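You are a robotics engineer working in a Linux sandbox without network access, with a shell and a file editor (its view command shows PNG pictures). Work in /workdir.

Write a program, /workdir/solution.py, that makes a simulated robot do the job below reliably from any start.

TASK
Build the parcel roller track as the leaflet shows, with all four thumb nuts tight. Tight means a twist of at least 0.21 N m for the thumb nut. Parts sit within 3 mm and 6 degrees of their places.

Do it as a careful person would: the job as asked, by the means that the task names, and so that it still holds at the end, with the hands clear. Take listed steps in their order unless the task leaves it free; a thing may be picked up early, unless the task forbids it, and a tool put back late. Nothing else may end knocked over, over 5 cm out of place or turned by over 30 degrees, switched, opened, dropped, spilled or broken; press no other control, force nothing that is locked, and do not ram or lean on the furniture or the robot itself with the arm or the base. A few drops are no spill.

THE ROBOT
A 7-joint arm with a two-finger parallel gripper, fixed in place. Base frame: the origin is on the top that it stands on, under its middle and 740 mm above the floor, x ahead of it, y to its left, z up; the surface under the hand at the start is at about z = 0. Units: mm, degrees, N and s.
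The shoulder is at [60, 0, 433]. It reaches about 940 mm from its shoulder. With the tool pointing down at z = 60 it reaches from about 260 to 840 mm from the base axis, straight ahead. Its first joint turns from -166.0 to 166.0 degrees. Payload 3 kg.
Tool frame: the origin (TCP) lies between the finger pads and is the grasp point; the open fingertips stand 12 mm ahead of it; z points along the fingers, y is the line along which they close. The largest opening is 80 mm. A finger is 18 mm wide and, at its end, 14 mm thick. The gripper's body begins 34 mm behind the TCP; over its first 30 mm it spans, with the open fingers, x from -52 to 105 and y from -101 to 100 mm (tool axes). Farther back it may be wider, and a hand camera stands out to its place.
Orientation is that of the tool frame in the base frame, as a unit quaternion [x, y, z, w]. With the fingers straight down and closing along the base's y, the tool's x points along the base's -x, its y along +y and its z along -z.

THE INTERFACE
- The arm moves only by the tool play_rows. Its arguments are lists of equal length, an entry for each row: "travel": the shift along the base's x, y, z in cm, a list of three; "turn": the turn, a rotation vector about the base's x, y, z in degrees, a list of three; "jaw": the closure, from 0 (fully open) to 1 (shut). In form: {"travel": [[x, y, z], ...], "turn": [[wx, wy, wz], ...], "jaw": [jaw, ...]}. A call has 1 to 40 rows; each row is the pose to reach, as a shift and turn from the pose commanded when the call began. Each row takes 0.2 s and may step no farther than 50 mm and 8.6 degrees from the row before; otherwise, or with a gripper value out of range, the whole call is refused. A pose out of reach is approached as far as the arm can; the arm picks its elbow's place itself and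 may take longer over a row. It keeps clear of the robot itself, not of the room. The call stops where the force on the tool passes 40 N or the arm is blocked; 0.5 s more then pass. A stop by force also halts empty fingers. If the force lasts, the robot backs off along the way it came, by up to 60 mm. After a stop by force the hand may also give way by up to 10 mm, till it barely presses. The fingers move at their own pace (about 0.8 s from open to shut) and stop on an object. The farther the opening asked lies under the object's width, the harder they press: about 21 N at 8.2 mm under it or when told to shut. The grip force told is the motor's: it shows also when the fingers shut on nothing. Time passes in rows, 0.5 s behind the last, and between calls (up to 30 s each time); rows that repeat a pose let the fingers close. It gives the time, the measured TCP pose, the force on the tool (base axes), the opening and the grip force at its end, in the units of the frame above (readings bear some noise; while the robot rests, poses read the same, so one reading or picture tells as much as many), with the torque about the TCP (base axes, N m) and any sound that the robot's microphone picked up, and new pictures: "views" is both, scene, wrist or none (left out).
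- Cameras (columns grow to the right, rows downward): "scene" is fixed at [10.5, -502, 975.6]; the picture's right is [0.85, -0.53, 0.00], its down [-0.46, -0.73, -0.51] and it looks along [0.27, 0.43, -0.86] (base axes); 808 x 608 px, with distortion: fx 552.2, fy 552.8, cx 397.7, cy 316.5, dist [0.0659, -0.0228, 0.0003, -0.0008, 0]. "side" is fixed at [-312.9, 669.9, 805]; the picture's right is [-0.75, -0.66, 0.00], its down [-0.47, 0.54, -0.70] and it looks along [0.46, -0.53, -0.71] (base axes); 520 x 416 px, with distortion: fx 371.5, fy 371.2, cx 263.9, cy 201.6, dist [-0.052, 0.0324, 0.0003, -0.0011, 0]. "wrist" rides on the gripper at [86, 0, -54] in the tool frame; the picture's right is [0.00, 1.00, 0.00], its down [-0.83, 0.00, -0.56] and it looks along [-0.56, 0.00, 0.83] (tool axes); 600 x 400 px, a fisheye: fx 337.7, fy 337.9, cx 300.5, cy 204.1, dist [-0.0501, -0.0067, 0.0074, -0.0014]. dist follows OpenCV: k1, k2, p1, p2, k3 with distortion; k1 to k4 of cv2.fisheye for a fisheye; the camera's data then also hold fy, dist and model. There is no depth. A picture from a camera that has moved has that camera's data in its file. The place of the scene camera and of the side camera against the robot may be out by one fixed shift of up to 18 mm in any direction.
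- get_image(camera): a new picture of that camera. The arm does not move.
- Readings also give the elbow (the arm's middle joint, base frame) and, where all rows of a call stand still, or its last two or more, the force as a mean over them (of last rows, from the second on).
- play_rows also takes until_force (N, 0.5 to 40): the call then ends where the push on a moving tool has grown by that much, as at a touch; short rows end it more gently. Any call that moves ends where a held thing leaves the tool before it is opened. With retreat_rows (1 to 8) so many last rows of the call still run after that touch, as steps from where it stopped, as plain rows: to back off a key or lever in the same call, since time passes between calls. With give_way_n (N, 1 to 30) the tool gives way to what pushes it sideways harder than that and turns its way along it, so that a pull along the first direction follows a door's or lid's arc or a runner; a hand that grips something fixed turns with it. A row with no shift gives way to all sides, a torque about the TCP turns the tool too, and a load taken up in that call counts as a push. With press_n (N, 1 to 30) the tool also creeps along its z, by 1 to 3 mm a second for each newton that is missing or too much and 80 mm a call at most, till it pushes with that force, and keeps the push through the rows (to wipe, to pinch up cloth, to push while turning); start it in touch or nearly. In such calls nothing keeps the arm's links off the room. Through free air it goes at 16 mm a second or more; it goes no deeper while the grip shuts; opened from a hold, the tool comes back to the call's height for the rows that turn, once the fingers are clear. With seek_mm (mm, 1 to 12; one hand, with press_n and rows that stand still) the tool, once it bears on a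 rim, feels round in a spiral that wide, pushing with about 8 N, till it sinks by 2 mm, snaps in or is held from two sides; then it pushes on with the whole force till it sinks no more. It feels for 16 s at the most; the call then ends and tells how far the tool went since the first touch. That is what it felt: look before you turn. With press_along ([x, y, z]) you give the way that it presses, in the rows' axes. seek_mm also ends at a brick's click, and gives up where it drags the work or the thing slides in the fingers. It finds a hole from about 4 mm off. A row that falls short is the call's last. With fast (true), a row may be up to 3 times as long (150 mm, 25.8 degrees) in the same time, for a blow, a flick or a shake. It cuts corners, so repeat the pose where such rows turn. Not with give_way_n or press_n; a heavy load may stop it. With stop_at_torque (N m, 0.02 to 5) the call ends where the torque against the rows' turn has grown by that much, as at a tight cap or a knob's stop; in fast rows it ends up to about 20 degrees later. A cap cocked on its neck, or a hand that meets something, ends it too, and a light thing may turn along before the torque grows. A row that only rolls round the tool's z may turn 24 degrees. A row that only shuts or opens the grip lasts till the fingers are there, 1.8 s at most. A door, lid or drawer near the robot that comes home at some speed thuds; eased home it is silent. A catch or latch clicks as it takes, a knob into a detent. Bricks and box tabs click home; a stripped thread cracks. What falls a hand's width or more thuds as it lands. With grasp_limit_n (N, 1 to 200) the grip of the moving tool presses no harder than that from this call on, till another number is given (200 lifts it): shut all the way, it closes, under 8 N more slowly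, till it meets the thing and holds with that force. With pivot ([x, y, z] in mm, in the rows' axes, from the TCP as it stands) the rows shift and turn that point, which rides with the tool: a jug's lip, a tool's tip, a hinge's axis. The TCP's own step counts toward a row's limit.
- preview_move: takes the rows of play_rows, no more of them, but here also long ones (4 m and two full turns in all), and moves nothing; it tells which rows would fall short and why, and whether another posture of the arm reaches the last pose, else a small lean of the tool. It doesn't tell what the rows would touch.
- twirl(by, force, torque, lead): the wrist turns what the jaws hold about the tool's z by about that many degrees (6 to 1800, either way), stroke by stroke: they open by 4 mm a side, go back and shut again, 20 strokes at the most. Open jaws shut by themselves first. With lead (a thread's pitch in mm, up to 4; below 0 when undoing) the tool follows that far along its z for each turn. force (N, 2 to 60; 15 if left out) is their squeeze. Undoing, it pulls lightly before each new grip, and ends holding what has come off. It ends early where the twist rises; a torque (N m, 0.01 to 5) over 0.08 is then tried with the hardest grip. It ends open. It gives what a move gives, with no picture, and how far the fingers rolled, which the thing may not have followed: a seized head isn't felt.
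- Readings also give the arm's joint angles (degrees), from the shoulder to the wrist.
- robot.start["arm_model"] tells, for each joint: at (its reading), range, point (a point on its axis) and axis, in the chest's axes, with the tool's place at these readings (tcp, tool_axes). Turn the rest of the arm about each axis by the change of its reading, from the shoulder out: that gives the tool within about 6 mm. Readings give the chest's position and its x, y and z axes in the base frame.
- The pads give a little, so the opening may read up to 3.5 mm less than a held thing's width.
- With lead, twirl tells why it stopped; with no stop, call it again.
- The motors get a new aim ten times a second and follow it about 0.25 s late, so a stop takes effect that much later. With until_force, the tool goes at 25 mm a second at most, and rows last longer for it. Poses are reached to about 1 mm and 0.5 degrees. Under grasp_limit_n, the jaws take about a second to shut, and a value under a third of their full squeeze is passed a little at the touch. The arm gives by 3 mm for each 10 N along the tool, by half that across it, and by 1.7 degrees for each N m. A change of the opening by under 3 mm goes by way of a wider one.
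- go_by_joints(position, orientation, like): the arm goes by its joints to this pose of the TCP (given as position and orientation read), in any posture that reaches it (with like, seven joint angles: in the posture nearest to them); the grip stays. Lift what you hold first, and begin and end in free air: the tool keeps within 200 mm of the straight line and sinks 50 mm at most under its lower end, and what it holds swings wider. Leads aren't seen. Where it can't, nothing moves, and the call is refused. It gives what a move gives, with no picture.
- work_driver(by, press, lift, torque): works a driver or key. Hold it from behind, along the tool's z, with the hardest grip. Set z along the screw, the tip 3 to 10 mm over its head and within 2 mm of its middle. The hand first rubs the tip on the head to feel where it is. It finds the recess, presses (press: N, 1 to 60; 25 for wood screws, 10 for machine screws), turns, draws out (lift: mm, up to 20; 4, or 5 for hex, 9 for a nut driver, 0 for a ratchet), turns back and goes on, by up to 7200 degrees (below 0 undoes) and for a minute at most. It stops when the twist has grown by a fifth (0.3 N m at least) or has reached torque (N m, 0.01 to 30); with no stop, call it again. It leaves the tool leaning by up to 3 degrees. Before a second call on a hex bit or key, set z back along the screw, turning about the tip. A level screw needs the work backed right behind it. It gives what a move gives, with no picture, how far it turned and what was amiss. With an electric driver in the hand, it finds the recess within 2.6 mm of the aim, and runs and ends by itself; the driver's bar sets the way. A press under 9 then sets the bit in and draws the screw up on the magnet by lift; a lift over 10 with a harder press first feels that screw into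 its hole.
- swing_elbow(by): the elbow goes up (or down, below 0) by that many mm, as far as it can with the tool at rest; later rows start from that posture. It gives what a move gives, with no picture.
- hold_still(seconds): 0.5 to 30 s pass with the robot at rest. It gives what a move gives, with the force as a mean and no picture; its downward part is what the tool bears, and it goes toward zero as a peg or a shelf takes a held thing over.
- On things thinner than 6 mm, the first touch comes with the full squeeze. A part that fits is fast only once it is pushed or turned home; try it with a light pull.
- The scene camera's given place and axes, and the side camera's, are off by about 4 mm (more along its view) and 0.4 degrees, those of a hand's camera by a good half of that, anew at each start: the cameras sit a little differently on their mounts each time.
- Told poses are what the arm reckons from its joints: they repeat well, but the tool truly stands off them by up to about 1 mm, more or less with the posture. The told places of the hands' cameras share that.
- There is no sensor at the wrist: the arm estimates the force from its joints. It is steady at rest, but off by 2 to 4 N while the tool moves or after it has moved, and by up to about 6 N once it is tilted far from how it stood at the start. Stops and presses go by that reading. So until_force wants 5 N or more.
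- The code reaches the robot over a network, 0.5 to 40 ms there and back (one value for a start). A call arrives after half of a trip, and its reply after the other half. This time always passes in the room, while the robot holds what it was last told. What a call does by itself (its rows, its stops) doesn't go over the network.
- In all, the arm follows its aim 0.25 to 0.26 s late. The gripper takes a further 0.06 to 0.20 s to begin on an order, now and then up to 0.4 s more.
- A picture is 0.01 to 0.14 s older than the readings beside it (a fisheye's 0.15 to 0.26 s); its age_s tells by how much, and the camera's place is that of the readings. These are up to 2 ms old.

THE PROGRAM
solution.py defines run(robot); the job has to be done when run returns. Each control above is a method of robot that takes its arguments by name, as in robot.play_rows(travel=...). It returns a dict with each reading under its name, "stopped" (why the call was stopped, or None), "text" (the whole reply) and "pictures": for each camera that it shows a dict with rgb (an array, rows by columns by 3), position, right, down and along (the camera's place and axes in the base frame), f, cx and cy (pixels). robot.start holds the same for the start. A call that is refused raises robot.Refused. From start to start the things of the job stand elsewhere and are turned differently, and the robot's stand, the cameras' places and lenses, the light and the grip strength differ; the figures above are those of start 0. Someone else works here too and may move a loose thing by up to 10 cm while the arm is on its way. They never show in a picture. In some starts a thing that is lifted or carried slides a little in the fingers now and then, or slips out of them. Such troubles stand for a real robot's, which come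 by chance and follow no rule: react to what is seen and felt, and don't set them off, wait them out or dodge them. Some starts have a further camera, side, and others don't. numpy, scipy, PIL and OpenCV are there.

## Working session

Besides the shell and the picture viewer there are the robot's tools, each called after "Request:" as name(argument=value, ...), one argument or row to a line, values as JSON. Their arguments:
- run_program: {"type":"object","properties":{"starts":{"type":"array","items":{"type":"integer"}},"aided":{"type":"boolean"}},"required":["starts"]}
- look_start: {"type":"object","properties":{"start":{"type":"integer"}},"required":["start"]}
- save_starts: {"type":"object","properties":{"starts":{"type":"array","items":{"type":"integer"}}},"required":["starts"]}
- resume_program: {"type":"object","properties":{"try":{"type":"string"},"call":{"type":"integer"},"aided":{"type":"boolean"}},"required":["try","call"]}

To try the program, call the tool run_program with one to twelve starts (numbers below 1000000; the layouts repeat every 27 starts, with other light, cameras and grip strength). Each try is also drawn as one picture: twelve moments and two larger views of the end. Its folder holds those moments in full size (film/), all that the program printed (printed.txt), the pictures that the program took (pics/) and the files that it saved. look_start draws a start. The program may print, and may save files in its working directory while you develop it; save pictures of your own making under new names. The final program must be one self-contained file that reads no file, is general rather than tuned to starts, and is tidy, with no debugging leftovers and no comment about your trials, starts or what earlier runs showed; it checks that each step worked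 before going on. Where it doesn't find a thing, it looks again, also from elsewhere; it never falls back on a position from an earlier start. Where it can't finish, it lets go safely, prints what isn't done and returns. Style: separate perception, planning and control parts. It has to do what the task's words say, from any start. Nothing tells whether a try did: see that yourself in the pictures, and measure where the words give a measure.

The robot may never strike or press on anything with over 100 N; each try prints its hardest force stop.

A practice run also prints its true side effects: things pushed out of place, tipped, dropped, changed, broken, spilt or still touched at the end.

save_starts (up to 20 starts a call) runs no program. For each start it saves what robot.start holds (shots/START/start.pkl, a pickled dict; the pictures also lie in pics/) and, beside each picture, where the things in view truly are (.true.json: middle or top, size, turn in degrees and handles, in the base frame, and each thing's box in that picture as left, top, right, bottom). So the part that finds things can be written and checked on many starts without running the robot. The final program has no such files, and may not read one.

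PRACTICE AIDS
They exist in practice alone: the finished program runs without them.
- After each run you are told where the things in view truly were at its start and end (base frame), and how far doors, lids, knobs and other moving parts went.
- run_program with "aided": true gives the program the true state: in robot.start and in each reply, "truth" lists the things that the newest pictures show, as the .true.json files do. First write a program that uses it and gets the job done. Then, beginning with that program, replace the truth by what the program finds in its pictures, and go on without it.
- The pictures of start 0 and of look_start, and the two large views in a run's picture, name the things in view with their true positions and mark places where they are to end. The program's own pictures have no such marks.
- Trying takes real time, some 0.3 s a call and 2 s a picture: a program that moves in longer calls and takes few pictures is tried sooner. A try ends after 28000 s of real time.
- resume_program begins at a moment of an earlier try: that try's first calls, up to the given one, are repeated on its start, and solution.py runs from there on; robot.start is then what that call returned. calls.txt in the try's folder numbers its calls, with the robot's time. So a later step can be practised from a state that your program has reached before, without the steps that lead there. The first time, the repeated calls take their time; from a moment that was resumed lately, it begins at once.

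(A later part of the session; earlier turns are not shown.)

```bash
cd /workdir/dev; cat src/60_plans.py
```

```text
# ======================================================================================
# Planning: the order of the work, and the grips
# ======================================================================================

BACK_OFF, LIFT_OFF = 55.0, 25.0
LEAST_EFFORT, REGRIP_COST = 0.7, 25.0
STUD_SHOULDER, NUT_SEAT, NUT_OPENING = 70.0, 83.5, 35.0


@dataclass(eq=False)
class Step:
    """A part's place in the frame's axes.

    On its way down the part can catch at the ledges, and it may be let go at any of the drops;
    both are heights above its seat. It then stays within play of the seat. Each attempt to put
    it in aims at the next of the shifts along its length.
    """
    kind: Kind
    seat: np.ndarray
    ledges: tuple
    drops: tuple
    play: float = 3.5
    shifts: tuple = (0, 0, 0)


def leaflet_steps():
    def on_studs(kind, z, drops, places):
        ledges = [ledge + kind.half[2] - z for ledge in (STUD_TOP, STUD_SHOULDER)]
        shifts = (0, 0, 3, -3, 6, -6) if kind.is_bar else (0, 0, 0)
        return [Step(kind, pose((*at, z)), ledges, drops, shifts=shifts) for at in places]

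    rollers = [STEEL_ROLLER] * 4 + [BRAKE_ROLLER, STEEL_ROLLER, BRAKE_ROLLER]
    rails = [(0, -78), (0, 78)]
    return ([Step(rollers[slot], pose((NOTCHES[slot], 0, 34), 90), (10,), (4, 17.5),
                  play=4, shifts=(0, 0, 4, -4)) for slot in (0, 2, 4, 6, 1, 3, 5)]
            + [Step(END_STOP, pose((NOTCHES[-1], 0, 55), 90), (10,), (2,), play=3)]
            + on_studs(KEEPER_BAR, 42, (14, 22, 27, 36), rails)
            + on_studs(SPACER, 54, (2, 12, 22, 32), STUDS)
            + on_studs(GUIDE_RAIL, 70, (1, 8, 13), rails)
            + [Step(THUMB_NUT, pose((*at, NUT_SEAT)), (14,), (8,), play=11) for at in STUDS])


@dataclass
class Errand:
    """A short stroke of the tool along a way; the arm begins it at hover, in the posture joints.

    A pick names its part, the part's pose in the closed fingers and its width between them.
    A delivery has the part's seat and the height above it at which it is let go. At a nut, the
    wrist has room to turn to and fro by stroke.
    """
    cost: float = np.inf
    way: list = None
    hover: np.ndarray = None
    joints: np.ndarray = None
    opening: float = 0.0
    part: Part = None
    held: np.ndarray = None
    width: float = 0.0
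    seat: np.ndarray = None
    drop: float = 0.0
    stroke: float = 0.0

    @property
    def tool(self):
        return self.way[-1]


def cheapest(*errands):
    return min(errands, key=lambda errand: errand.cost)


def backed_off(tool, by):
    return shifted(tool, -by * tool[:3, 2])


def tilt(tool):
    return float(np.degrees(np.arccos(np.clip(-tool[2, 2], -1, 1))))


def reaching_way(tool):
    backed = [backed_off(tool, by) for by in (BACK_OFF, 25, 10, 0)]
    return [raised(backed[0], LIFT_OFF + 3 * max(tilt(tool) - 60, 0))] + backed


def sinking_way(tool, height):
    return [raised(tool, share * height) for share in (1, 0.6, 0.3, 0.12, 0)]


def hovers(tool):
    """Poses from which to reach a pose; those beside it keep more room from the robot's base."""
    outward = unit((tool[:3, 3] - SHOULDER) * (1, 1, 0))
    if apart(tool, pose(SHOULDER)) > 300:
        return [tool]
    return [tool] + [shifted(tool, away * outward + (0, 0, 25)) for away in (25, 60)]


def staged(errand, hand, scene):
    """The errand with its first posture filled in, and with what that posture costs."""
    onward = easy_postures(errand.tool, hand, scene.airspace(20), -1)
    cost = errand.cost + 12 * sum(are_close(errand.tool, tool, 12, 9) for tool in scene.failed)
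    best = Errand()
    for extra, hover in enumerate(hovers(errand.way[0]) if len(onward[0]) else ()):
        effort, joints = best_stance(hover, hand, scene.airspace(), onward)
        option = replace(errand, cost=cost + extra + effort, hover=hover, joints=joints)
        best = cheapest(best, option)
    return best


def easiest(errands, opening, obstacles, scene, load=None, bound=np.inf):
    """The best of some errands, if it costs less than bound."""
    best, hand = Errand(), hand_spheres(opening, load)
    errands = sorted(errands, key=lambda errand: errand.cost)
    while errands and errands[0].cost + LEAST_EFFORT < min(bound, best.cost):
        some, errands = errands[:40], errands[40:]
        costs = crowding([errand.way for errand in some], hand_spheres(opening), obstacles,
                         scene.racks)
        for errand, cost in zip(some, costs):
            errand.cost, errand.opening = errand.cost + cost, opening
        for errand in sorted(some, key=lambda errand: errand.cost):
            if errand.cost + LEAST_EFFORT < min(bound, best.cost):
                best = cheapest(best, staged(errand, hand, scene))
    return best


def approach_opening(kind, skew=np.eye(4)):
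    """How far the fingers open to pass a part, which may lie askew or off-centre between them."""
    slant = np.arccos(skew[1, 1])
    spare = 2.5 if skew[1, 3] else 6 if kind.is_roller or kind.is_bar else 9
    return (kind.width + 20 * np.sin(slant)) / np.cos(slant) + spare


def turning_cost(scene, part, turned):
    """A cost for turning a part by the closing fingers; a roller needs room to swing."""
    if not part.model.is_roller or are_close(part.where, turned, 3, 1):
        return 0.0
    centres, radii = Part(part.model, turned).spheres
    if gap(scene.obstacles(part)[1:], centres, radii) < 0:
        return np.inf
    return 12.0 * (scene.racks.margin(centres).min() < radii[0])


def plan_pick(scene, part, grip, skew, bound):
    """The easiest way to take a part with a grip (the tool's pose in the part's axes).

    The hand comes from above, but from the side for an end stop that juts over the table's edge.
    """
    kind, errands = part.model, []
    is_flat = kind is END_STOP and abs(part.where[2, 2]) < 0.1
    least, most = (86, 94) if is_flat else (0, 57)
    for end in (1, -1):
        middle = pose((end * grip[0, 3], 0, 0))
        turned = part.where @ middle @ skew @ inverse(middle)
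        cost = turning_cost(scene, part, turned)
        tools = [turned @ twin @ grip for twin in kind.twins if twin[0, 0] * end > 0]
        errands += [Errand(cost + tilt(tool) / 12, reaching_way(tool)) for tool in tools
                    if cost < bound and least <= tilt(tool) < most and within_reach(tool)]
    opening = approach_opening(kind, skew) + 12 * is_flat
    pick = easiest(errands, opening, scene.obstacles(part), scene, bound=bound)
    return replace(pick, part=part, held=inverse(grip), width=kind.width)


def plan_place(scene, step, held):
    """The stroke that brings a held part (its pose in the tool's axes) down to its seat."""
    errands = []
    height = STUD_TOP + 22 + step.kind.half[2] - step.seat[2, 3]
    for twin, drop in itertools.product(step.kind.twins, step.drops):
        seated = scene.frame @ step.seat @ twin @ inverse(held)
        if twin[2, 2] > 0.999 and tilt(seated) < 50:
            way = sinking_way(raised(seated, drop), height - drop)
            cost = (drop - step.drops[0]) / 10
            errands.append(Errand(cost, way, seat=step.seat @ twin, drop=drop))
    return easiest(errands, step.kind.width + 4, scene.obstacles(), scene, Part(step.kind, held))


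def grips(kind):
    """The (cost, grip, skew) of each way to hold a part, the plainest first.

    A roller that is held by its far half shows the camera neither of its ends, which costs more.
    """
    skews = [(0, np.eye(4))]
    skews += [(4 + 3 * (index // 2), skew) for index, skew in enumerate(kind.skews)]
    found = []
    for slide, pitch, rise, (extra, skew) in itertools.product(
            kind.slides, kind.pitches, kind.rises, skews):
        cost = (abs(slide) / (4 if kind.is_roller and slide > 0 else 8) + abs(pitch) / 15
                + (rise - kind.rises[0]) ** 2 / 3.5 + extra)
        found.append((cost, pose((slide, 0, rise), pitch=pitch) @ DOWN, skew))
    return sorted(found, key=lambda option: option[0])


def plan_transfer(scene, parts, step):
    """The easiest pick of one of the parts, if possible with a grip that suits the seat too."""
    best, placing = Errand(), {}
    for cost, grip, skew in grips(step.kind) if parts else ():
        least = cost + min(min(placing.values(), default=0), 8)
        if least + 1.5 >= best.cost:
            break
        pick = Errand()
        for part in parts:
            bound = min(pick.cost, best.cost - least)
            pick = cheapest(pick, plan_pick(scene, part, grip, skew, bound))
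        if pick.part:
            if grip.tobytes() not in placing:
                placing[grip.tobytes()] = min(plan_place(scene, step, pick.held).cost, REGRIP_COST)
            best = cheapest(best, replace(pick, cost=pick.cost + cost + placing[grip.tobytes()]))
    return best


def turn_between(first, second, share=1.0):
    """The least turn, or a share of it, that takes one direction to another."""
    axis = np.cross(first, second)
    angle = np.degrees(np.arctan2(length(axis), first @ second))
    return twist(np.r_[0, 0, 0, unit(axis) * share * angle])


def rest_height(kind, turned):
    """How high a part's middle is when it touches the table in some orientation."""
    points = np.vstack([solid.edges(inverse(turned)[:3, 2] * -1000, 3)[0] for solid in kind.solids])
    return -(points @ turned[2, :3]).min()


def free_places(scene, kind):
    """Some poses on the bare table, within easy reach, with room for a part and the fingers."""
    cells = Chart(scene.room.table, np.subtract(TABLE_HALF, 50), 12).points.reshape(-1, 3)
    things = (scene.things() + [FRAME_BLOCK.grown(45).moved(scene.frame)] + OWN_BASE
              + scene.room.furniture)
    is_clear = gap(things, cells[:, None] + (0, 0, 30), 0) > 42
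    free = cells[is_clear & (scene.racks.margin(cells) > 40)]
    spots = free[np.argsort(np.abs(length(free - SHOULDER * (1, 1, 0)) - 470))][::3]
    places, index = [], spatial.cKDTree(free)
    for yaw in range(0, 360, 15 if kind.is_bar else 30):
        body = apply(pose(yaw=yaw), np.vstack([kind.skin, kind.ends * 1.07]) * (1, 1, 0))
        fitting = spots[index.query(spots[:, None] + body)[0].max(axis=1) < 9]
        places += [pose(spot, yaw) for spot in fitting[:120:8]]
    return places


def run_out(room, place):
    """How far a roller could roll from a place before it reached an edge of the table."""
    local = inverse(room.table) @ place
    return float(((TABLE_HALF - np.abs(local[:2, 3])) / (np.abs(local[:2, 1]) + 1e-3)).min())


def plan_overhang(scene, load, opening):
    """The stroke that lays the end stop flat, its top beyond the table's edge and free to grip."""
    errands, grip = [], pose((0, 0, END_STOP.rises[1])) @ DOWN
    for y, twin in itertools.product(range(-510, 511, 15), END_STOP.twins):
        place = pose((5 - TABLE_HALF[0], y, 4), 90, roll=-90) @ twin
        laid = Part(END_STOP, scene.room.table @ place)
        tool, (centres, radii) = laid.where @ inverse(load.where), laid.spheres
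        room = min(gap(scene.things() + OWN_BASE, centres, radii),
                   (scene.racks.margin(centres) - radii).min())
        if tilt(tool) < 60 and room > 15:
            regrip = plan_pick(scene, laid, grip, np.eye(4), np.inf)
            errands.append(Errand(regrip.cost, sinking_way(tool, 85)))
    return easiest(errands, opening, scene.obstacles(), scene, load)


def plan_set_down(scene, load, opening):
    """The stroke that leaves a held part on the bare table, as upright as the hand allows.

    An end stop can be stood up only from the table's edge; upside down, it is first tipped over.
    """
    kind, rest, righting = load.model, np.eye(4), load.model.righting
    if kind is END_STOP and abs(load.where[1, 2]) > 0.7:
        return plan_overhang(scene, load, opening)
    if kind is END_STOP and load.where[2, 2] > 0:
        rest, righting = pose(roll=90), 72
    errands, places, upright = [], free_places(scene, kind), rest @ inverse(load.where)
    for slant in np.arange(0, min(righting, tilt(upright)) + 1, 9):
        lean = turn_between(upright[:3, 2], DOWN[:3, 2], slant / max(tilt(upright), 1))
        height = rest_height(kind, lean @ rest)
        for place, drop in itertools.product(places, (0, 10, 20, 32) if slant else (0, 6)):
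            tool = raised(place, height + drop) @ lean @ upright
            risk = kind.is_roller * shortfall(run_out(scene.room, place), 300) / 50
            errands.append(Errand(slant / 8 + drop / 4 + risk, sinking_way(tool, 85)))
    return easiest(errands, opening, scene.obstacles(), scene, load)


def plan_rescue(scene, part):
    """The pick for a part that has to be laid down elsewhere before it can go to its seat."""
    kind, options, is_square = part.model, [], part.model.is_square_edged
    edgewise = [twin @ pose(roll=roll) for twin in kind.twins for roll in (90, -90) if is_square]
    for twin in [*kind.twins, *edgewise]:
        where = part.where @ twin
        if abs(where[2, 1]) > (0.7 if is_square else 0.1) or (kind.is_roller and where[2, 2] < 0):
            continue
        level = pose(where[:3, 3], heading(where[:3, 1]) - 90)
        middle = pose(where[:3, 3])
        squared = middle @ turn_between(where[:3, 1], level[:3, 1]) @ inverse(middle) @ part.where
        width = 2 * np.abs(twin[:3, 1]) @ kind.half if is_square else kind.width
        rises = (np.abs(twin[:3, 2]) @ kind.half + 2 if is_square else kind.rises[0], 4)
        leans = (0, 15, -15, 28, -28, 38, 47, 55)
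        for slide, lean, rise in itertools.product(kind.slides, leans, rises):
            tool = level @ pose((slide, 0, max(rise, 14.5 - where[2, 3])), pitch=lean) @ DOWN
            held = inverse(tool) @ squared
            if kind not in (THUMB_NUT, END_STOP) and held[2, 2] > 0:
                held = held @ pose(roll=180)
            cost = abs(slide) / 8 + abs(lean) / 12 + tilt(inverse(held)) / 6 + (rise < rises[0])
            options.append(Errand(cost, reaching_way(tool), part=part, held=held, width=width))
    extra = max([0] + [option.width - kind.width for option in options])
    return easiest(options, approach_opening(kind) + extra, scene.obstacles(part), scene)


def plan_fetch(scene, parts, step):
    pick = plan_transfer(scene, parts, step)
    return pick if pick.part else cheapest(pick, *[plan_rescue(scene, part) for part in parts])


def due_steps(todo):
    """The steps that may come next; the rollers may go in in any order."""
    return [step for step in todo if step.kind is todo[0].kind or step.kind.is_roller]


def plan_next(scene, todo):
    """The next step and the loose part for it; one that lies on or by the frame goes first."""
    block, choices = FRAME_BLOCK.moved(scene.frame), {}
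    for step in due_steps(todo):
        parts = [part for part in scene.loose if part.model is step.kind]
        choices.setdefault(step.kind, (step, parts))
    for limit in (65, np.inf):
        for step, parts in choices.values():
            near = [part for part in parts if block.distance(part.where[:3, 3]) < limit]
            pick = plan_fetch(scene, near, step)
            if pick.part:
                return step, pick.part
    return todo[0], next(iter(choices[todo[0].kind][1]), None)


def plan_clearing(scene, todo):
    """A loose part that the next step would hem in, and its own step; there may be none."""
    addition = Part(todo[0].kind, todo[0].seat)
    later = replace(scene, built=scene.built + [addition])
    solids, steps = placed(addition.solids, scene.frame), {step.kind: step for step in todo}
    for part in scene.loose if not addition.model.is_roller else ():
        step = steps.get(part.model, todo[0])
        if step.kind is not todo[0].kind and gap(solids, *part.spheres) < 105:
            cost = plan_transfer(later, [part], step).cost
            if cost > REGRIP_COST and cost > plan_transfer(scene, [part], step).cost + 12:
                return part, step
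    return None


def plan_exit(scene, pick, load):
    """The poses by which a gripped part leaves its place; a bar may have to move aside first."""
    on_studs = FRAME_BLOCK.moved(scene.frame).distance(pick.tool[:3, 3]) < 10
    lifted = raised(pick.tool, STUD_TOP + 30 - pick.tool[2, 3] if on_studs else LIFT_OFF)
    if on_studs or not load.model.is_bar:
        return [lifted, pick.hover]
    shifts = sorted(itertools.product(range(-90, 91, 15), range(-60, 61, 20), [0]), key=length)
    shifts = apply(pose(yaw=heading((pick.tool @ load.where)[:3, 0])), shifts)
    ways = np.array([np.vstack([
        np.linspace(lifted, shifted(lifted, shift), 8),
        np.linspace(shifted(lifted, shift), shifted(pick.hover, shift), 6)]) for shift in shifts])
    hand, (centres, radii) = hand_spheres(pick.width, load), load.spheres
    room = gap(OWN_BASE + scene.room.furniture, carried(ways[:, -3:].reshape(-1, 4, 4), centres),
               radii).reshape(-1, 3).min(axis=1)
    costs = (length(shifts) / 30 + shortfall(room, 25) / 4
             + 2 * crowding(ways, hand, scene.obstacles() + OWN_BASE, scene.racks))
    best = costs.argmin()
    return list(ways[best, [0, 7, -1] if best else [0, -1]])


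def plan_spin(scene, nut):
    """The errand that sets the fingers round a nut, and a stroke that the wrist has room for."""
    hand, best, errands = hand_spheres(NUT_OPENING), Errand(), []
    middle = nut[:3, 3] + (0, 0, THUMB_NUT.rises[0])
    tools = np.array([pose(middle, yaw) @ DOWN for yaw in range(0, 360, 5)])
    spheres = carried(tools, hand), hand[:, 3]
    room = np.minimum(gap(OWN_BASE, *spheres), gap(scene.room.furniture, *spheres) - 6)
    for index, stroke in itertools.product(range(len(tools)), (120, 90, 60, 30)):
        least = room.take(index + np.arange(-stroke // 10, stroke // 10 + 1), mode="wrap").min()
        if least > 0 and (stroke == 30 or index % 3 == 0):
            cost, way = 240 / stroke + shortfall(least, 14) / 2, sinking_way(tools[index], 40)
            errands.append(Errand(cost, way, opening=NUT_OPENING, stroke=stroke))
    for errand in sorted(errands, key=lambda errand: errand.cost):
        if errand.cost + LEAST_EFFORT < best.cost:
            errand = staged(errand, hand, scene)
            if (errand.hover is not None
                    and np.abs(errand.joints[6] - JOINT_RANGE[6]).min() > errand.stroke / 2 + 15):
                best = cheapest(best, errand)
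    return best


def plan_pull(scene):
    """If a stud is too near the robot's plate for the fingers: the stud beside it, and a shift."""
    plate, seats = OWN_BASE[0], [scene.frame @ pose((*stud, NUT_SEAT)) for stud in STUDS]
    gaps = [plate.distance(seat[:3, 3]) for seat in seats]
    nearest = seats[int(np.argmin(gaps))]
    if min(gaps) > 40:
        return None
    away = unit((plate.distance(nearest[:3, 3] + np.eye(3)) - min(gaps)) * (1, 1, 0))
    return sorted(seats, key=lambda seat: apart(seat, nearest))[1], away * min(54 - min(gaps), 35)
```

```bash
cd /workdir/dev; cat src/80_builder.py
```

```text
# ======================================================================================
# Control: the work
# ======================================================================================

SAFE_HEIGHT, HELD_SUPPORT = 135.0, 0.2
NUT_TORQUE, STALL_ANGLE, NUT_PLAY = 0.24, 50.0, 1.5
MOST_SETBACKS, MOST_TURNS, MOST_PULLS = 25, 11, 3


class Builder:
    """Carries out the leaflet's steps; todo are those still open, slack the nuts not yet tight."""

    def __init__(self, robot):
        self.arm = Arm(robot)
        self.scout = Scout(self.arm)
        self.todo, self.slack = leaflet_steps(), []
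        self.origin, self.lost, self.pulls = None, None, 0
        self.mishaps = (Trouble, ValueError, robot.Refused)

    @property
    def scene(self):
        return self.scout.scene

    def start(self, errand):
        """Brings the arm to where an errand begins, if need be from higher up."""
        for _ in range(2):
            if self.arm.travel(errand.joints, self.scene.airspace()):
                return
            self.arm.rise(SAFE_HEIGHT)
        self.scene.failed.append(errand.tool)
        raise Trouble("there is no free way for the arm")

    def approach(self, part, step):
        """Brings the open hand over a part, and returns the pick that suits what it sees there."""
        views = self.scout.locate(part, plan_fetch(self.scene, [part], step).hover)
        pick = plan_fetch(self.scene, [part], step)
        if not pick.part:
            self.scene.felt = []
            raise Trouble(f"the hand cannot get at the {part.model.name}")
        print(f"   pick {pick.cost:.0f}", descr(inverse(pick.held))[[0, 2, 4]], round(tilt(pick.tool)), round(pick.opening), pick.joints.round())  # DEBUG
        self.arm.grip(pick.opening)
        self.start(pick)
        planned = part.where
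        self.scout.refresh(part, views + [self.arm.look()])
        if part.offset_from(planned) > 8 or not are_close(part.where, planned, 8, 6):
            raise Trouble(f"the {part.model.name} lies otherwise than planned for")
        correction = part.where @ inverse(planned)
        return replace(pick, way=[correction @ tool for tool in pick.way])

    def straddle(self, pick):
        """Lowers the open fingers round a part, and returns how far they stay from the pick.

        Where they meet something, they feel for a way a little to either side.
        """
        arm, height = self.arm, BACK_OFF
        arm.move(pick.way[0])
        for side in (0, 2, -2):
            tool = pick.tool @ pose((0, side, 0))
            arm.move(backed_off(tool, height))
            if arm.move(tool, 5, until_force=10) and arm.error(tool) < 3:
                arm.settle(tool, 0.9)
            miss = (inverse(arm.tool) @ tool)[:3, 3]
            print("   miss", miss)  # DEBUG
            if length(miss[:2]) < 2.5 and miss[2] < 4.2:
                return miss
            height = min(miss[2] + 10, BACK_OFF)
        self.scene.felt += [Box(arm.tool @ pose((0, side * (pick.opening / 2 + 7), 20)), (5, 4, 8))
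                            for side in (-1, 1)]
        self.withdraw(pick)
        raise Trouble(f"something was in the way of the fingers at the {pick.part.model.name}")

    def take(self, pick):
        """Closes the fingers round a part and lifts it clear."""
        arm, part = self.arm, pick.part
        self.scene.failed.append(pick.tool)
        miss = self.straddle(pick)
        arm.grip(0)
        print("   gap", arm.opening)  # DEBUG
        if not max(pick.width - 4.5, 1.5) < arm.opening < pick.opening - 1.5:
            self.withdraw(pick)
            raise Trouble(f"the fingers missed the {part.model.name}")
        self.scene.loose.remove(part)
        self.origin, arm.held_at = pick, pick.width
        arm.load = Part(part.model, shifted(pick.held, miss * (1, 0, 1)))
        for tool in plan_exit(self.scene, pick, arm.load):
            arm.lift(tool)
        self.scene.felt, self.scene.failed = [], self.scene.failed[:-1]

    def withdraw(self, pick):
        """Opens the fingers and backs away along the way of a pick."""
        self.arm.grip(pick.opening)
        for tool in (pick.way[1], pick.hover):
            self.arm.move(tool, 15)

    def sight_load(self):
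        """Checks by eye how the part sits in the fingers, and returns the view."""
        view = self.arm.look()
        seen = fit_held(self.arm.load, view)
        print("   held", descr(inverse(self.arm.load.where) @ seen.where), round(seen.support, 2))  # DEBUG
        if seen.support > HELD_SUPPORT:
            self.arm.load = seen
        return view

    def carry(self, step):
        """Brings the held part over its seat and returns the errand, if the grip suits it."""
        for attempt in range(4):
            planned = self.arm.load
            errand = plan_place(self.scene, step, planned.where)
            if errand.hover is None:
                return None
            print(f"   place {errand.cost:.0f}", errand.drop, errand.joints.round())  # DEBUG
            self.start(errand)
            view = self.sight_load().behind(self.arm.carried_solids())
            if attempt == 0 and not self.scout.frame_stands([view], 3):
                self.scout.gauge()
            elif length(rotation_vector(self.arm.load.where @ inverse(planned.where))) < 5:
                return errand
        return None

    def insert(self, step, errand, offset):
        """Lowers the held part past its ledges, and tells whether it got down to its drop."""
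        arm, seat = self.arm, self.scene.frame @ errand.seat @ pose(offset)

        def tool_at(height):
            return raised(seat, height) @ inverse(arm.load.where)

        def height():
            return arm.tool[2, 3] - tool_at(0)[2, 3]

        def sink(to):
            goal = raised(arm.tool, to - height())
            if height() > to + 0.8 and arm.move(goal, 4, until_force=12) and arm.error(goal) > 4:
                print("   fell short", round(height() - to, 1))  # DEBUG
                self.scene.failed.append(errand.tool)
            return height() < to + 1.8

        entry = tool_at(max(step.ledges[0] + 2, errand.drop))
        arm.move(raised(entry, errand.way[0][2, 3] - entry[2, 3]))
        if not arm.move(entry, 6, until_force=15):
            return False
        arm.settle(entry, 0.6)
        for ledge in step.ledges:
            if ledge > errand.drop and sink(ledge + 2):
                arm.wiggle(min(7, height() - errand.drop), 1.5)
                print(f"   wiggled to {height() - ledge:.1f}")  # DEBUG
                if step.kind.is_ring and height() > ledge - 2.5:
                    arm.rows(np.zeros((2, 3)), press_n=6, seek_mm=4, press_along=[0, 0, -1])
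                    print(f"   sought to {height() - ledge:.1f}")  # DEBUG
                if height() > ledge - 2:
                    return False
        if not sink(errand.drop) and height() > step.ledges[-1] - 3:
            return False
        self.sight_load()
        ends = apply(inverse(seat) @ arm.carried_part().where, step.kind.ends)
        print("   ends", ends[:, 2] - errand.drop)  # DEBUG
        return ends[:, 2].max() < max(errand.drop + 3, step.ledges[-1] - 3)

    def deliver(self, step):
        """Puts the held part on its seat and returns that seat, or None if it won't go there."""
        arm = self.arm
        for shift in step.shifts:
            errand = self.carry(step)
            if errand is None:
                return None
            is_down = self.insert(step, errand, (shift, 0, 0))
            if is_down:
                arm.grip(errand.opening)
            arm.rise(errand.way[0][2, 3])
            if apart(arm.tool, errand.hover) > 10:
                arm.move(errand.hover)
            if is_down:
                return errand.seat
            self.scout.gauge()
        return None

    def set_down(self):
        """Leaves the held part on the bare table, or else where it was taken from."""
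        arm, opening = self.arm, self.origin.opening
        errand = plan_set_down(self.scene, arm.load, opening)
        errand = self.origin if errand.hover is None else errand
        print("   set down", errand.tool[:3, 3], round(tilt(errand.tool)))  # DEBUG
        self.start(errand)
        for tool in errand.way[:2]:
            arm.move(tool)
        arm.move(errand.tool, 5, until_force=10)
        part = arm.carried_part()
        self.withdraw(replace(errand, opening=opening))
        self.scout.search(part)

    def fit_part(self):
        """Fetches the next part and puts it in its place, unless another has to make way."""
        hemmed_in = plan_clearing(self.scene, self.todo)
        if hemmed_in:
            print("clearing", hemmed_in[0].model.name)  # DEBUG
            self.take(self.approach(*hemmed_in))
            return
        step, part = plan_next(self.scene, self.todo)
        if part is None:
            self.scout.survey(self.todo)
            raise Trouble(f"no {step.kind.name} was in sight")
        print(step.kind.name, step.seat[:3, 3])  # DEBUG
        self.take(self.approach(part, step))
        seat = self.deliver(step)
        if seat is None:
            raise Trouble(f"the {step.kind.name} has to be gripped anew")
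        self.tick_off(step)

    def tick_off(self, step):
        self.todo.remove(step)
        self.scene.failed = []
        self.scene.built.append(Part(step.kind, step.seat))
        self.slack += [step] * (step.kind is THUMB_NUT)
        self.check(step, 0.8 * step.play)

    def check(self, step, expected):
        """Tells how high a step's part stands over its seat; if it is off it, the step reopens."""
        found, seat = self.scout.inspect(step, expected), self.scene.frame @ step.seat
        is_seen = found.support > SEAT_SUPPORT
        if is_seen and found.offset_from(seat) < step.play:
            return found.where[2, 3] - seat[2, 3]
        self.scene.built = [part for part in self.scene.built if part.where is not step.seat]
        self.todo.insert(0, step)
        self.slack = [other for other in self.slack if other is not step]
        if not is_seen:
            raise Loss(found, "is not to be seen in its place")
        self.scene.loose.append(found)
        raise Trouble(f"the {step.kind.name} did not settle in its place")

    def reach_stud(self, top):
        """Sets the open fingers round the top of a stud, and returns the errand that led there."""
        arm, errand = self.arm, plan_spin(self.scene, top)
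        if errand.hover is None:
            raise Trouble("the hand has no room at a stud")
        print("stud", errand.stroke, errand.joints.round())  # DEBUG
        arm.grip(errand.opening)
        self.start(errand)
        arm.move(errand.way[0])
        arm.move(errand.tool, 5, until_force=12)
        if arm.error(errand.tool) > 3:
            self.scene.failed.append(errand.tool)
            self.leave_stud(errand)
            self.scout.gauge()
            raise Trouble("the fingers did not get round a stud")
        return errand

    def leave_stud(self, errand):
        self.arm.grip(errand.opening)
        self.arm.roll(heading((inverse(self.arm.tool) @ errand.tool)[:3, 0]))
        self.arm.rise(errand.way[0][2, 3])
        self.arm.move(errand.hover)

    def draw_frame_out(self, top, shift):
        """Pulls the frame by one of its studs."""
        self.pulls += 1
        errand = self.reach_stud(top)
        self.arm.grip(0)
        self.arm.move(shifted(self.arm.tool, shift), 4)
        self.leave_stud(errand)
        self.scout.relocate([])

    def run_down(self, errand):
        """Turns the nut between the fingers till stroke after stroke stalls right at its start."""
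        arm, first, stalls = self.arm, errand.tool @ pose(yaw=-errand.stroke / 2), []
        while len(stalls) < MOST_TURNS * 360 / errand.stroke:
            back = inverse(arm.tool) @ first
            arm.roll(heading(back[:3, 0]), back[2, 3])
            arm.settle(first, 1.0)
            arm.grip(0)
            if abs(arm.opening - THUMB_NUT.width) > 5:
                break
            start = arm.tool
            has_stopped = not arm.roll(errand.stroke, 0.6, stop_at_torque=NUT_TORQUE)
            turned = heading((inverse(start) @ arm.tool)[:3, 0])
            stalls.append(has_stopped and turned < STALL_ANGLE)
            print("   stroke", round(turned), has_stopped, arm.opening, arm.last["gripper_force"], arm.last["ft_torque"][2]) if len(stalls) < 3 or has_stopped or any(stalls[-3:]) else 0  # DEBUG
            arm.grip(errand.opening)
            if sum(stalls[-5:]) == 4:
                print("   strokes", errand.stroke, "".join(".x"[int(s)] for s in stalls), arm.opening, arm.joints.round())  # DEBUG
                return True
        print("   strokes", errand.stroke, "".join(".x"[int(s)] for s in stalls), arm.opening, arm.joints.round())  # DEBUG
        return False

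    def tighten(self, step):
        errand = self.reach_stud(self.scene.frame @ step.seat)
        has_stalled = self.run_down(errand)
        self.leave_stud(errand)
        if self.check(step, NUT_PLAY) > NUT_PLAY or not has_stalled:
            raise Trouble("a nut is not tight yet")
        self.slack.remove(step)

    def advance(self):
        if self.scene is None:
            self.scout.survey(self.todo)
        elif self.arm.load:
            self.set_down()
        elif self.pulls < MOST_PULLS and plan_pull(self.scene):
            self.draw_frame_out(*plan_pull(self.scene))
        elif self.slack:
            self.tighten(self.slack[0])
        else:
            self.fit_part()

    def has_landed(self, lost):
        """Whether a lost part has dropped onto a seat that is due, which then counts as filled."""
        for step in due_steps(self.todo):
            if (step.kind is lost.model and apart(lost.where, self.scene.frame @ step.seat) < 35
                    and self.scout.inspect(step, np.inf).support > 2 * SEAT_SUPPORT):
                self.tick_off(step)
                return True
        return False

    def recover(self):
        """Gets the hand clear after a setback, and looks for a part that has been lost."""
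        if not self.arm.load:
            self.arm.grip(self.arm.opening + 4)
        self.arm.rise(SAFE_HEIGHT)
        lost, self.lost = self.lost, None
        if lost and not self.has_landed(lost) and not self.scout.search(lost):
            self.scout.survey(self.todo)

    def build(self):
        is_upset, setbacks = False, 0
        while (self.todo or self.slack) and setbacks < MOST_SETBACKS:
            try:
                if is_upset:
                    self.recover()
                is_upset = False
                self.advance()
            except self.mishaps as error:
                print(f"Setback: {error}.")
                self.lost = error.part if isinstance(error, Loss) else self.lost
                is_upset, setbacks = True, setbacks + 1

    def finish(self):
        """Lets go of what is held, takes the hand away and tells what is left undone."""
        try:
            if self.arm.load:
                self.set_down()
            self.arm.rise(SAFE_HEIGHT + 60)
        except self.mishaps as error:
            print(f"Setback: {error}.")
        for step in self.todo:
            print(f"Not done: one {step.kind.name} is not in its place.")
        for _ in self.slack:
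            print("Not done: one thumb nut is not tight.")
        if not self.todo and not self.slack:
            print("The roller track is built and its four nuts are tight.")


def run(robot):
    builder = Builder(robot)
    builder.build()
    builder.finish()


def descr(T):  # DEBUG
    return np.r_[T[:3, 3], Rotation.from_matrix(T[:3, :3]).as_euler('ZYX', degrees=True)]  # DEBUG
np.set_printoptions(precision=1, suppress=True, linewidth=200)  # DEBUG
```

```bash
cd /workdir/dev; cat src/75_scout.py src/70_arm.py
```

```text
# ======================================================================================
# Control: looking around
# ======================================================================================

SEAT_SUPPORT = 0.15


class Scout:
    """Takes the pictures and keeps the scene up to date; missed are finds that did not hold up."""

    def __init__(self, arm):
        self.arm, self.scene, self.surveys, self.missed = arm, None, 0, []

    @property
    def hand(self):
        return hand_spheres(self.arm.opening, self.arm.load)

    def look_from(self, lookouts, airspace=None):
        views = []
        for joints in lookouts:
            if joints is not None and self.arm.travel(joints, airspace or self.scene.airspace()):
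                views.append(self.arm.look().behind(self.arm.carried_solids()))
        return views

    def overview(self):
        """Pictures from high up, from other places each time."""
        airspace = self.scene.airspace() if self.scene else [GROUND.grown(200)]
        tools = first_lookouts(wrapped(17 * self.surveys, 45))
        self.surveys += 1
        self.arm.grip(80)
        lookouts = [best_stance(tool, self.hand, airspace)[1] for tool in tools]
        views = self.look_from(lookouts, airspace) or [self.arm.look()]
        if self.arm.calibration is None:
            self.arm.calibration = Calibration(views)
            views = [self.arm.calibration.correct(view) for view in views]
        return views

    def survey(self, steps):
        """Looks over the whole table for the frame and for the parts that the steps need."""
        views = self.overview()
        room = self.scene.room if self.scene else find_room(views)
        lookouts = plan_survey(room, views[0], views, 13 if self.surveys > 1 else 9, self.hand)
        views += self.look_from(lookouts, [GROUND.grown(100)] + room.furniture)
        built = self.scene.built if self.scene else []
        room = find_room(views)
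        frame, racks = find_frame(room, views, built), find_racks(room, views)
        scene = self.scene = Scene(room, frame, racks, built=built)
        for kind in KINDS:
            count = sum(step.kind is kind for step in steps)
            scene.loose += self.find(kind, count, room.table, TABLE_HALF, views) if count else []
        print("survey", descr(scene.frame), [f"{p.model.name[:2]}{p.support*100:.0f}" for p in scene.loose])  # DEBUG
        self.missed = []
        self.gauge()

    def find(self, kind, count, area, half, views):
        """New parts of a kind in an area, but none where one has twice failed to show."""
        scene, missed = self.scene, [part for part in self.missed if part.model is kind]
        phantoms = [first for first, second in itertools.combinations(missed, 2)
                    if apart(first.where, second.where) < 15]
        known = (scene.things() + solids_of(phantoms) + OWN_BASE
                 + [LEAFLET_BOARD.grown(6).moved(scene.room.leaflet)]
                 + [RED_CROSSBAR.moved(scene.frame)] * (kind is END_STOP))
        cover = scene.room.cover + scene.work()
        found = find_parts(kind, count, area, half, views, cover, known)
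        if kind.is_bar and sum(part.support > kind.sure for part in found) < count:
            found += find_propped_bars(kind, area, views, scene.room.leaflet, cover, known)
        return distinct(found)[:count]

    def search(self, part):
        """Looks for a part around the place where it was last known, and tells if it found it."""
        spot, views, is_bar = part.where[:3, 3] * (1, 1, 0), [], part.model.is_bar
        for axis in [part.where[:3, 0] * is_bar] * (2 + is_bar) + [np.zeros(3)] * is_bar:
            eyes = [view.eye for view in views]
            views += self.look_from([plan_look(self.scene, spot, 280, self.hand, eyes, axis)])
        reach = 130 + part.model.half[0]
        found = self.find(part.model, 1, pose(spot), (reach, reach), views) if views else []
        print("   search", [(descr(p.where), round(p.support, 2)) for p in found])  # DEBUG
        self.scene.loose += found
        return bool(found)

    def sight_frame(self, views, doubt):
        scene = self.scene
        cover = scene.room.cover + solids_of(scene.loose)
        return measure_frame(scene.frame, views, doubt, cover, scene.built)

    def frame_stands(self, views, within):
        """Whether the views show the frame where it was last measured."""
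        found = self.sight_frame(views, 5)
        studs = np.c_[STUDS, np.zeros(4)]
        shift = length(apply(found.where, studs) - apply(self.scene.frame, studs)).max()
        print("   frame", round(shift, 1), round(found.support, 2))  # DEBUG
        return found.support > 1.5 * FRAME_SUPPORT and shift < within

    def gauge(self, within=0.0):
        """Measures the frame anew, unless it stands within so much of its place; returns views."""
        scene = self.scene
        looks = plan_frame_looks(scene, self.hand)
        looks.sort(key=lambda joints: length(joints - self.arm.joints))
        views = self.look_from(looks[:1])
        if within and self.frame_stands(views, within):
            return views
        views += self.look_from(looks[1:])
        found = self.sight_frame(views, 5)
        print("   gauge", descr(inverse(scene.frame) @ found.where)[[0, 1, 3]], round(found.support, 2))  # DEBUG
        if found.support < 1.5 * FRAME_SUPPORT:
            return self.relocate(views)
        scene.frame = found.where
        return views

    def relocate(self, views):
        """Finds the frame again after it has moved, and returns the last views of it."""
        scene, camera = self.scene, self.arm.look()
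        views = views + self.look_from(plan_survey(scene.room, camera, views, 5, self.hand))
        scene.frame = find_frame(scene.room, views, scene.built)
        views = self.look_from(plan_frame_looks(scene, self.hand))
        scene.frame = self.sight_frame(views, 8).where
        print("   relocate", descr(scene.frame))  # DEBUG
        return views

    def refresh(self, part, views):
        """Corrects a loose part's pose by the views; if they don't show it, it is searched for."""
        kind, cover = part.model, self.scene.room.cover + self.scene.things(part)
        found = recognise(part, views, cover)
        last = fit(kind, found.where, views[-1:], (0.3, 0.3, 0.3, 0, 0, 0), cover, (4, 2)).support
        print("   see", descr(found.where), (found.where - part.where)[:3, 3], round(found.support, 2), round(last, 2), kind.stances.index(found.stance))  # DEBUG
        if found.support < 0.8 * kind.sure or last < 0.55 * kind.sure:
            self.scene.loose.remove(part)
            self.missed.append(part)
            self.search(part)
            raise Trouble(f"the {kind.name} was not where it had been seen")
        part.where, part.stance = found.where, found.stance

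    def close_looks(self, part, other_eyes):
        """Views of a part from close by and from elsewhere than other places of the camera."""
        kind = part.model
        targets = apply(part.where, kind.ends if kind.is_bar else [(0, 0, 0)])
        axis = part.where[:3, 0] * (not kind.is_ring)
        return self.look_from([plan_look(self.scene, target, 150, self.hand, other_eyes, axis)
                               for target in targets])

    def locate(self, part, hover):
        """Looks at a loose part and its neighbours, before the hand goes to hover over it."""
        scene, spheres = self.scene, part.spheres
        views = self.close_looks(part, [] if hover is None else [apply(hover, CAMERA_MOUNT[:3, 3])])
        if views:
            self.refresh(part, views)
        for other in scene.loose:
            if other is not part and gap(other.solids, *spheres) < 40:
                found = examine(other, views, scene.room.cover + scene.things(other), 0)
                if found.support > other.model.sure:
                    other.where = found.where
        return views

    def inspect(self, step, within):
        """The part that was let go over a step's seat; in doubt, it is looked at again."""
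        scene, views = self.scene, [self.arm.look()] + self.gauge(1.3)
        others = [part for part in scene.built if part.where is not step.seat]
        cover = scene.room.cover + placed(FRAME.solids + solids_of(others), scene.frame)
        seat = scene.frame @ step.seat
        found = fit_seated(step.kind, seat, views, cover)
        print("   seat", descr(inverse(seat) @ found.where), round(found.support, 2))  # DEBUG
        if found.support < 2 * SEAT_SUPPORT or found.offset_from(seat) > within:
            views += self.close_looks(Part(step.kind, seat), [views[0].eye])
            found = fit_seated(step.kind, seat, views, cover)
            print("   seat again", descr(inverse(seat) @ found.where), round(found.support, 2))  # DEBUG
        return found


# ======================================================================================
# Control: the arm
# ======================================================================================

class Loss(Trouble):
    """A part is no longer in the fingers, and has to be looked for."""

    def __init__(self, part, how):
        super().__init__(f"the {part.model.name} {how}")
        self.part = part


class Arm:
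    """Moves the robot and keeps its latest readings; load is the held part in the tool's axes."""

    def __init__(self, robot):
        self.robot, self.calibration, self.load, self.held_at = robot, None, None, 0.0
        self.note(robot.start)
        self.jaw = 1 - self.opening / 80

    def note(self, reply):
        self.tool = pose(reply["position"])
        self.tool[:3, :3] = Rotation.from_quat(reply["orientation"]).as_matrix()
        self.joints, self.opening = np.array(reply["joint angles"], float), reply["finger_gap"]
        self.last = reply  # DEBUG
        if reply.get("stopped") and "torque grew" not in reply["stopped"]:  # DEBUG
            print("   stop:", reply["stopped"][:110], self.tool[:3, 3].round(1))  # DEBUG
        if self.load and self.opening < max(self.held_at - 8, 1.5):
            lost, self.load = self.carried_part(), None
            raise Loss(lost, "slipped out of the fingers")
        return reply

    def carried_part(self):
        return Part(self.load.model, self.tool @ self.load.where, self.load.model.stances[0])

    def carried_solids(self):
        return self.carried_part().solids if self.load else []

    def rows(self, shifts, turns=None, **options):
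        turns = np.zeros(np.shape(shifts)) if turns is None else turns
        return self.note(self.robot.play_rows(
            travel=(np.asarray(shifts) / 10).tolist(), turn=np.asarray(turns).tolist(),
            jaw=[self.jaw] * len(shifts), **options))

    def move(self, goal, step=25.0, **guards):
        """Moves the tool straight to a pose, and tells whether nothing stopped it."""
        shift, turn = goal[:3, 3] - self.tool[:3, 3], rotation_vector(goal @ inverse(self.tool))
        count = int(np.clip(np.ceil(max(length(shift) / step, length(turn) / 8)), 1, 38))
        shares = np.minimum(np.arange(1, count + 2) / count, 1)[:, None]
        return not self.rows(shares * shift, shares * turn, **guards)["stopped"]

    def error(self, goal):
        return float(length(goal[:3, 3] - self.tool[:3, 3]))

    def settle(self, goal, within):
        """Works off the small error that a move leaves."""
        for _ in range(2):
            turn = length(rotation_vector(goal @ inverse(self.tool)))
            if self.error(goal) > within or turn > within / 2:
                self.move(goal)

    def lift(self, goal):
        """Moves the tool up to a pose; a load that holds it back is let go."""
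        if not self.move(goal, 14):
            part = self.load and self.carried_part()
            self.grip(self.opening + 6)
            self.move(backed_off(self.tool, 20), 5)
            raise Loss(part, "does not come free") if part else Trouble("the hand is caught")

    def rise(self, height):
        """Lifts the tool straight up to a height."""
        if self.tool[2, 3] < height - 1:
            self.lift(raised(self.tool, height - self.tool[2, 3]))

    def wiggle(self, depth, radius):
        """Sinks in small circles, so that a held part finds its way past an edge."""
        rows = np.arange(1, 19)
        radii = radius * np.minimum(np.minimum(rows, 18 - rows) / 2, 1)
        angles = rows * np.pi / 3
        shifts = np.c_[radii * np.cos(angles), radii * np.sin(angles), -depth * rows / 18]
        self.rows(np.vstack([shifts, shifts[-1]]), until_force=18)

    def roll(self, by, push=0.0, **guards):
        """Rolls the tool about its z after a small push along it; tells if nothing stopped it."""
        axis = self.tool[:3, 2]
        angles = np.r_[np.linspace(0, by, 2 + int(abs(by) / 23)), by]
        shifts = np.tile(push * axis, (len(angles), 1))
        return not self.rows(shifts, np.outer(angles, axis), **guards)["stopped"]

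    def grip(self, opening):
        self.load = None
        self.jaw = float(np.clip(1 - opening / 80, 0, 1))
        self.rows(np.zeros((1, 3)))

    def look(self):
        reply = self.rows(np.zeros((1, 3)), views="wrist")
        view = View(reply["pictures"]["wrist"], self.tool, self.opening)
        return self.calibration.correct(view) if self.calibration else view

    def swing(self, joints):
        tool = link_frames(joints)[-1][0]
        if self.note(self.robot.go_by_joints(
                position=tool[:3, 3].tolist(), like=joints.tolist(),
                orientation=Rotation.from_matrix(tool[:3, :3]).as_quat().tolist()))["stopped"]:
            self.rows(np.zeros((2, 3)))
            raise Trouble("the arm was stopped on its way")

    def travel(self, goal, solids):
        """Brings the arm to a posture along a free route, and tells whether there was one."""
        hand, barred = hand_spheres(self.opening, self.load), []
        strides = np.array([45, 35, 45, 35, 40, 35, 70]) * (1 if self.load else 1.6)
        while len(barred) < 5:
            route = plan_route(self.joints, goal, hand, solids, barred)
            try:
                for start, end in route:
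                    count = 1 + int(np.abs((end - start) / strides).max())
                    for joints in np.linspace(start, end, count + 1)[1:]:
                        self.swing(joints)
                return bool(route)
            except self.robot.Refused:
                print("   refused", self.joints.round(), joints.round())  # DEBUG
                barred.append((self.joints, end))
        return False
```

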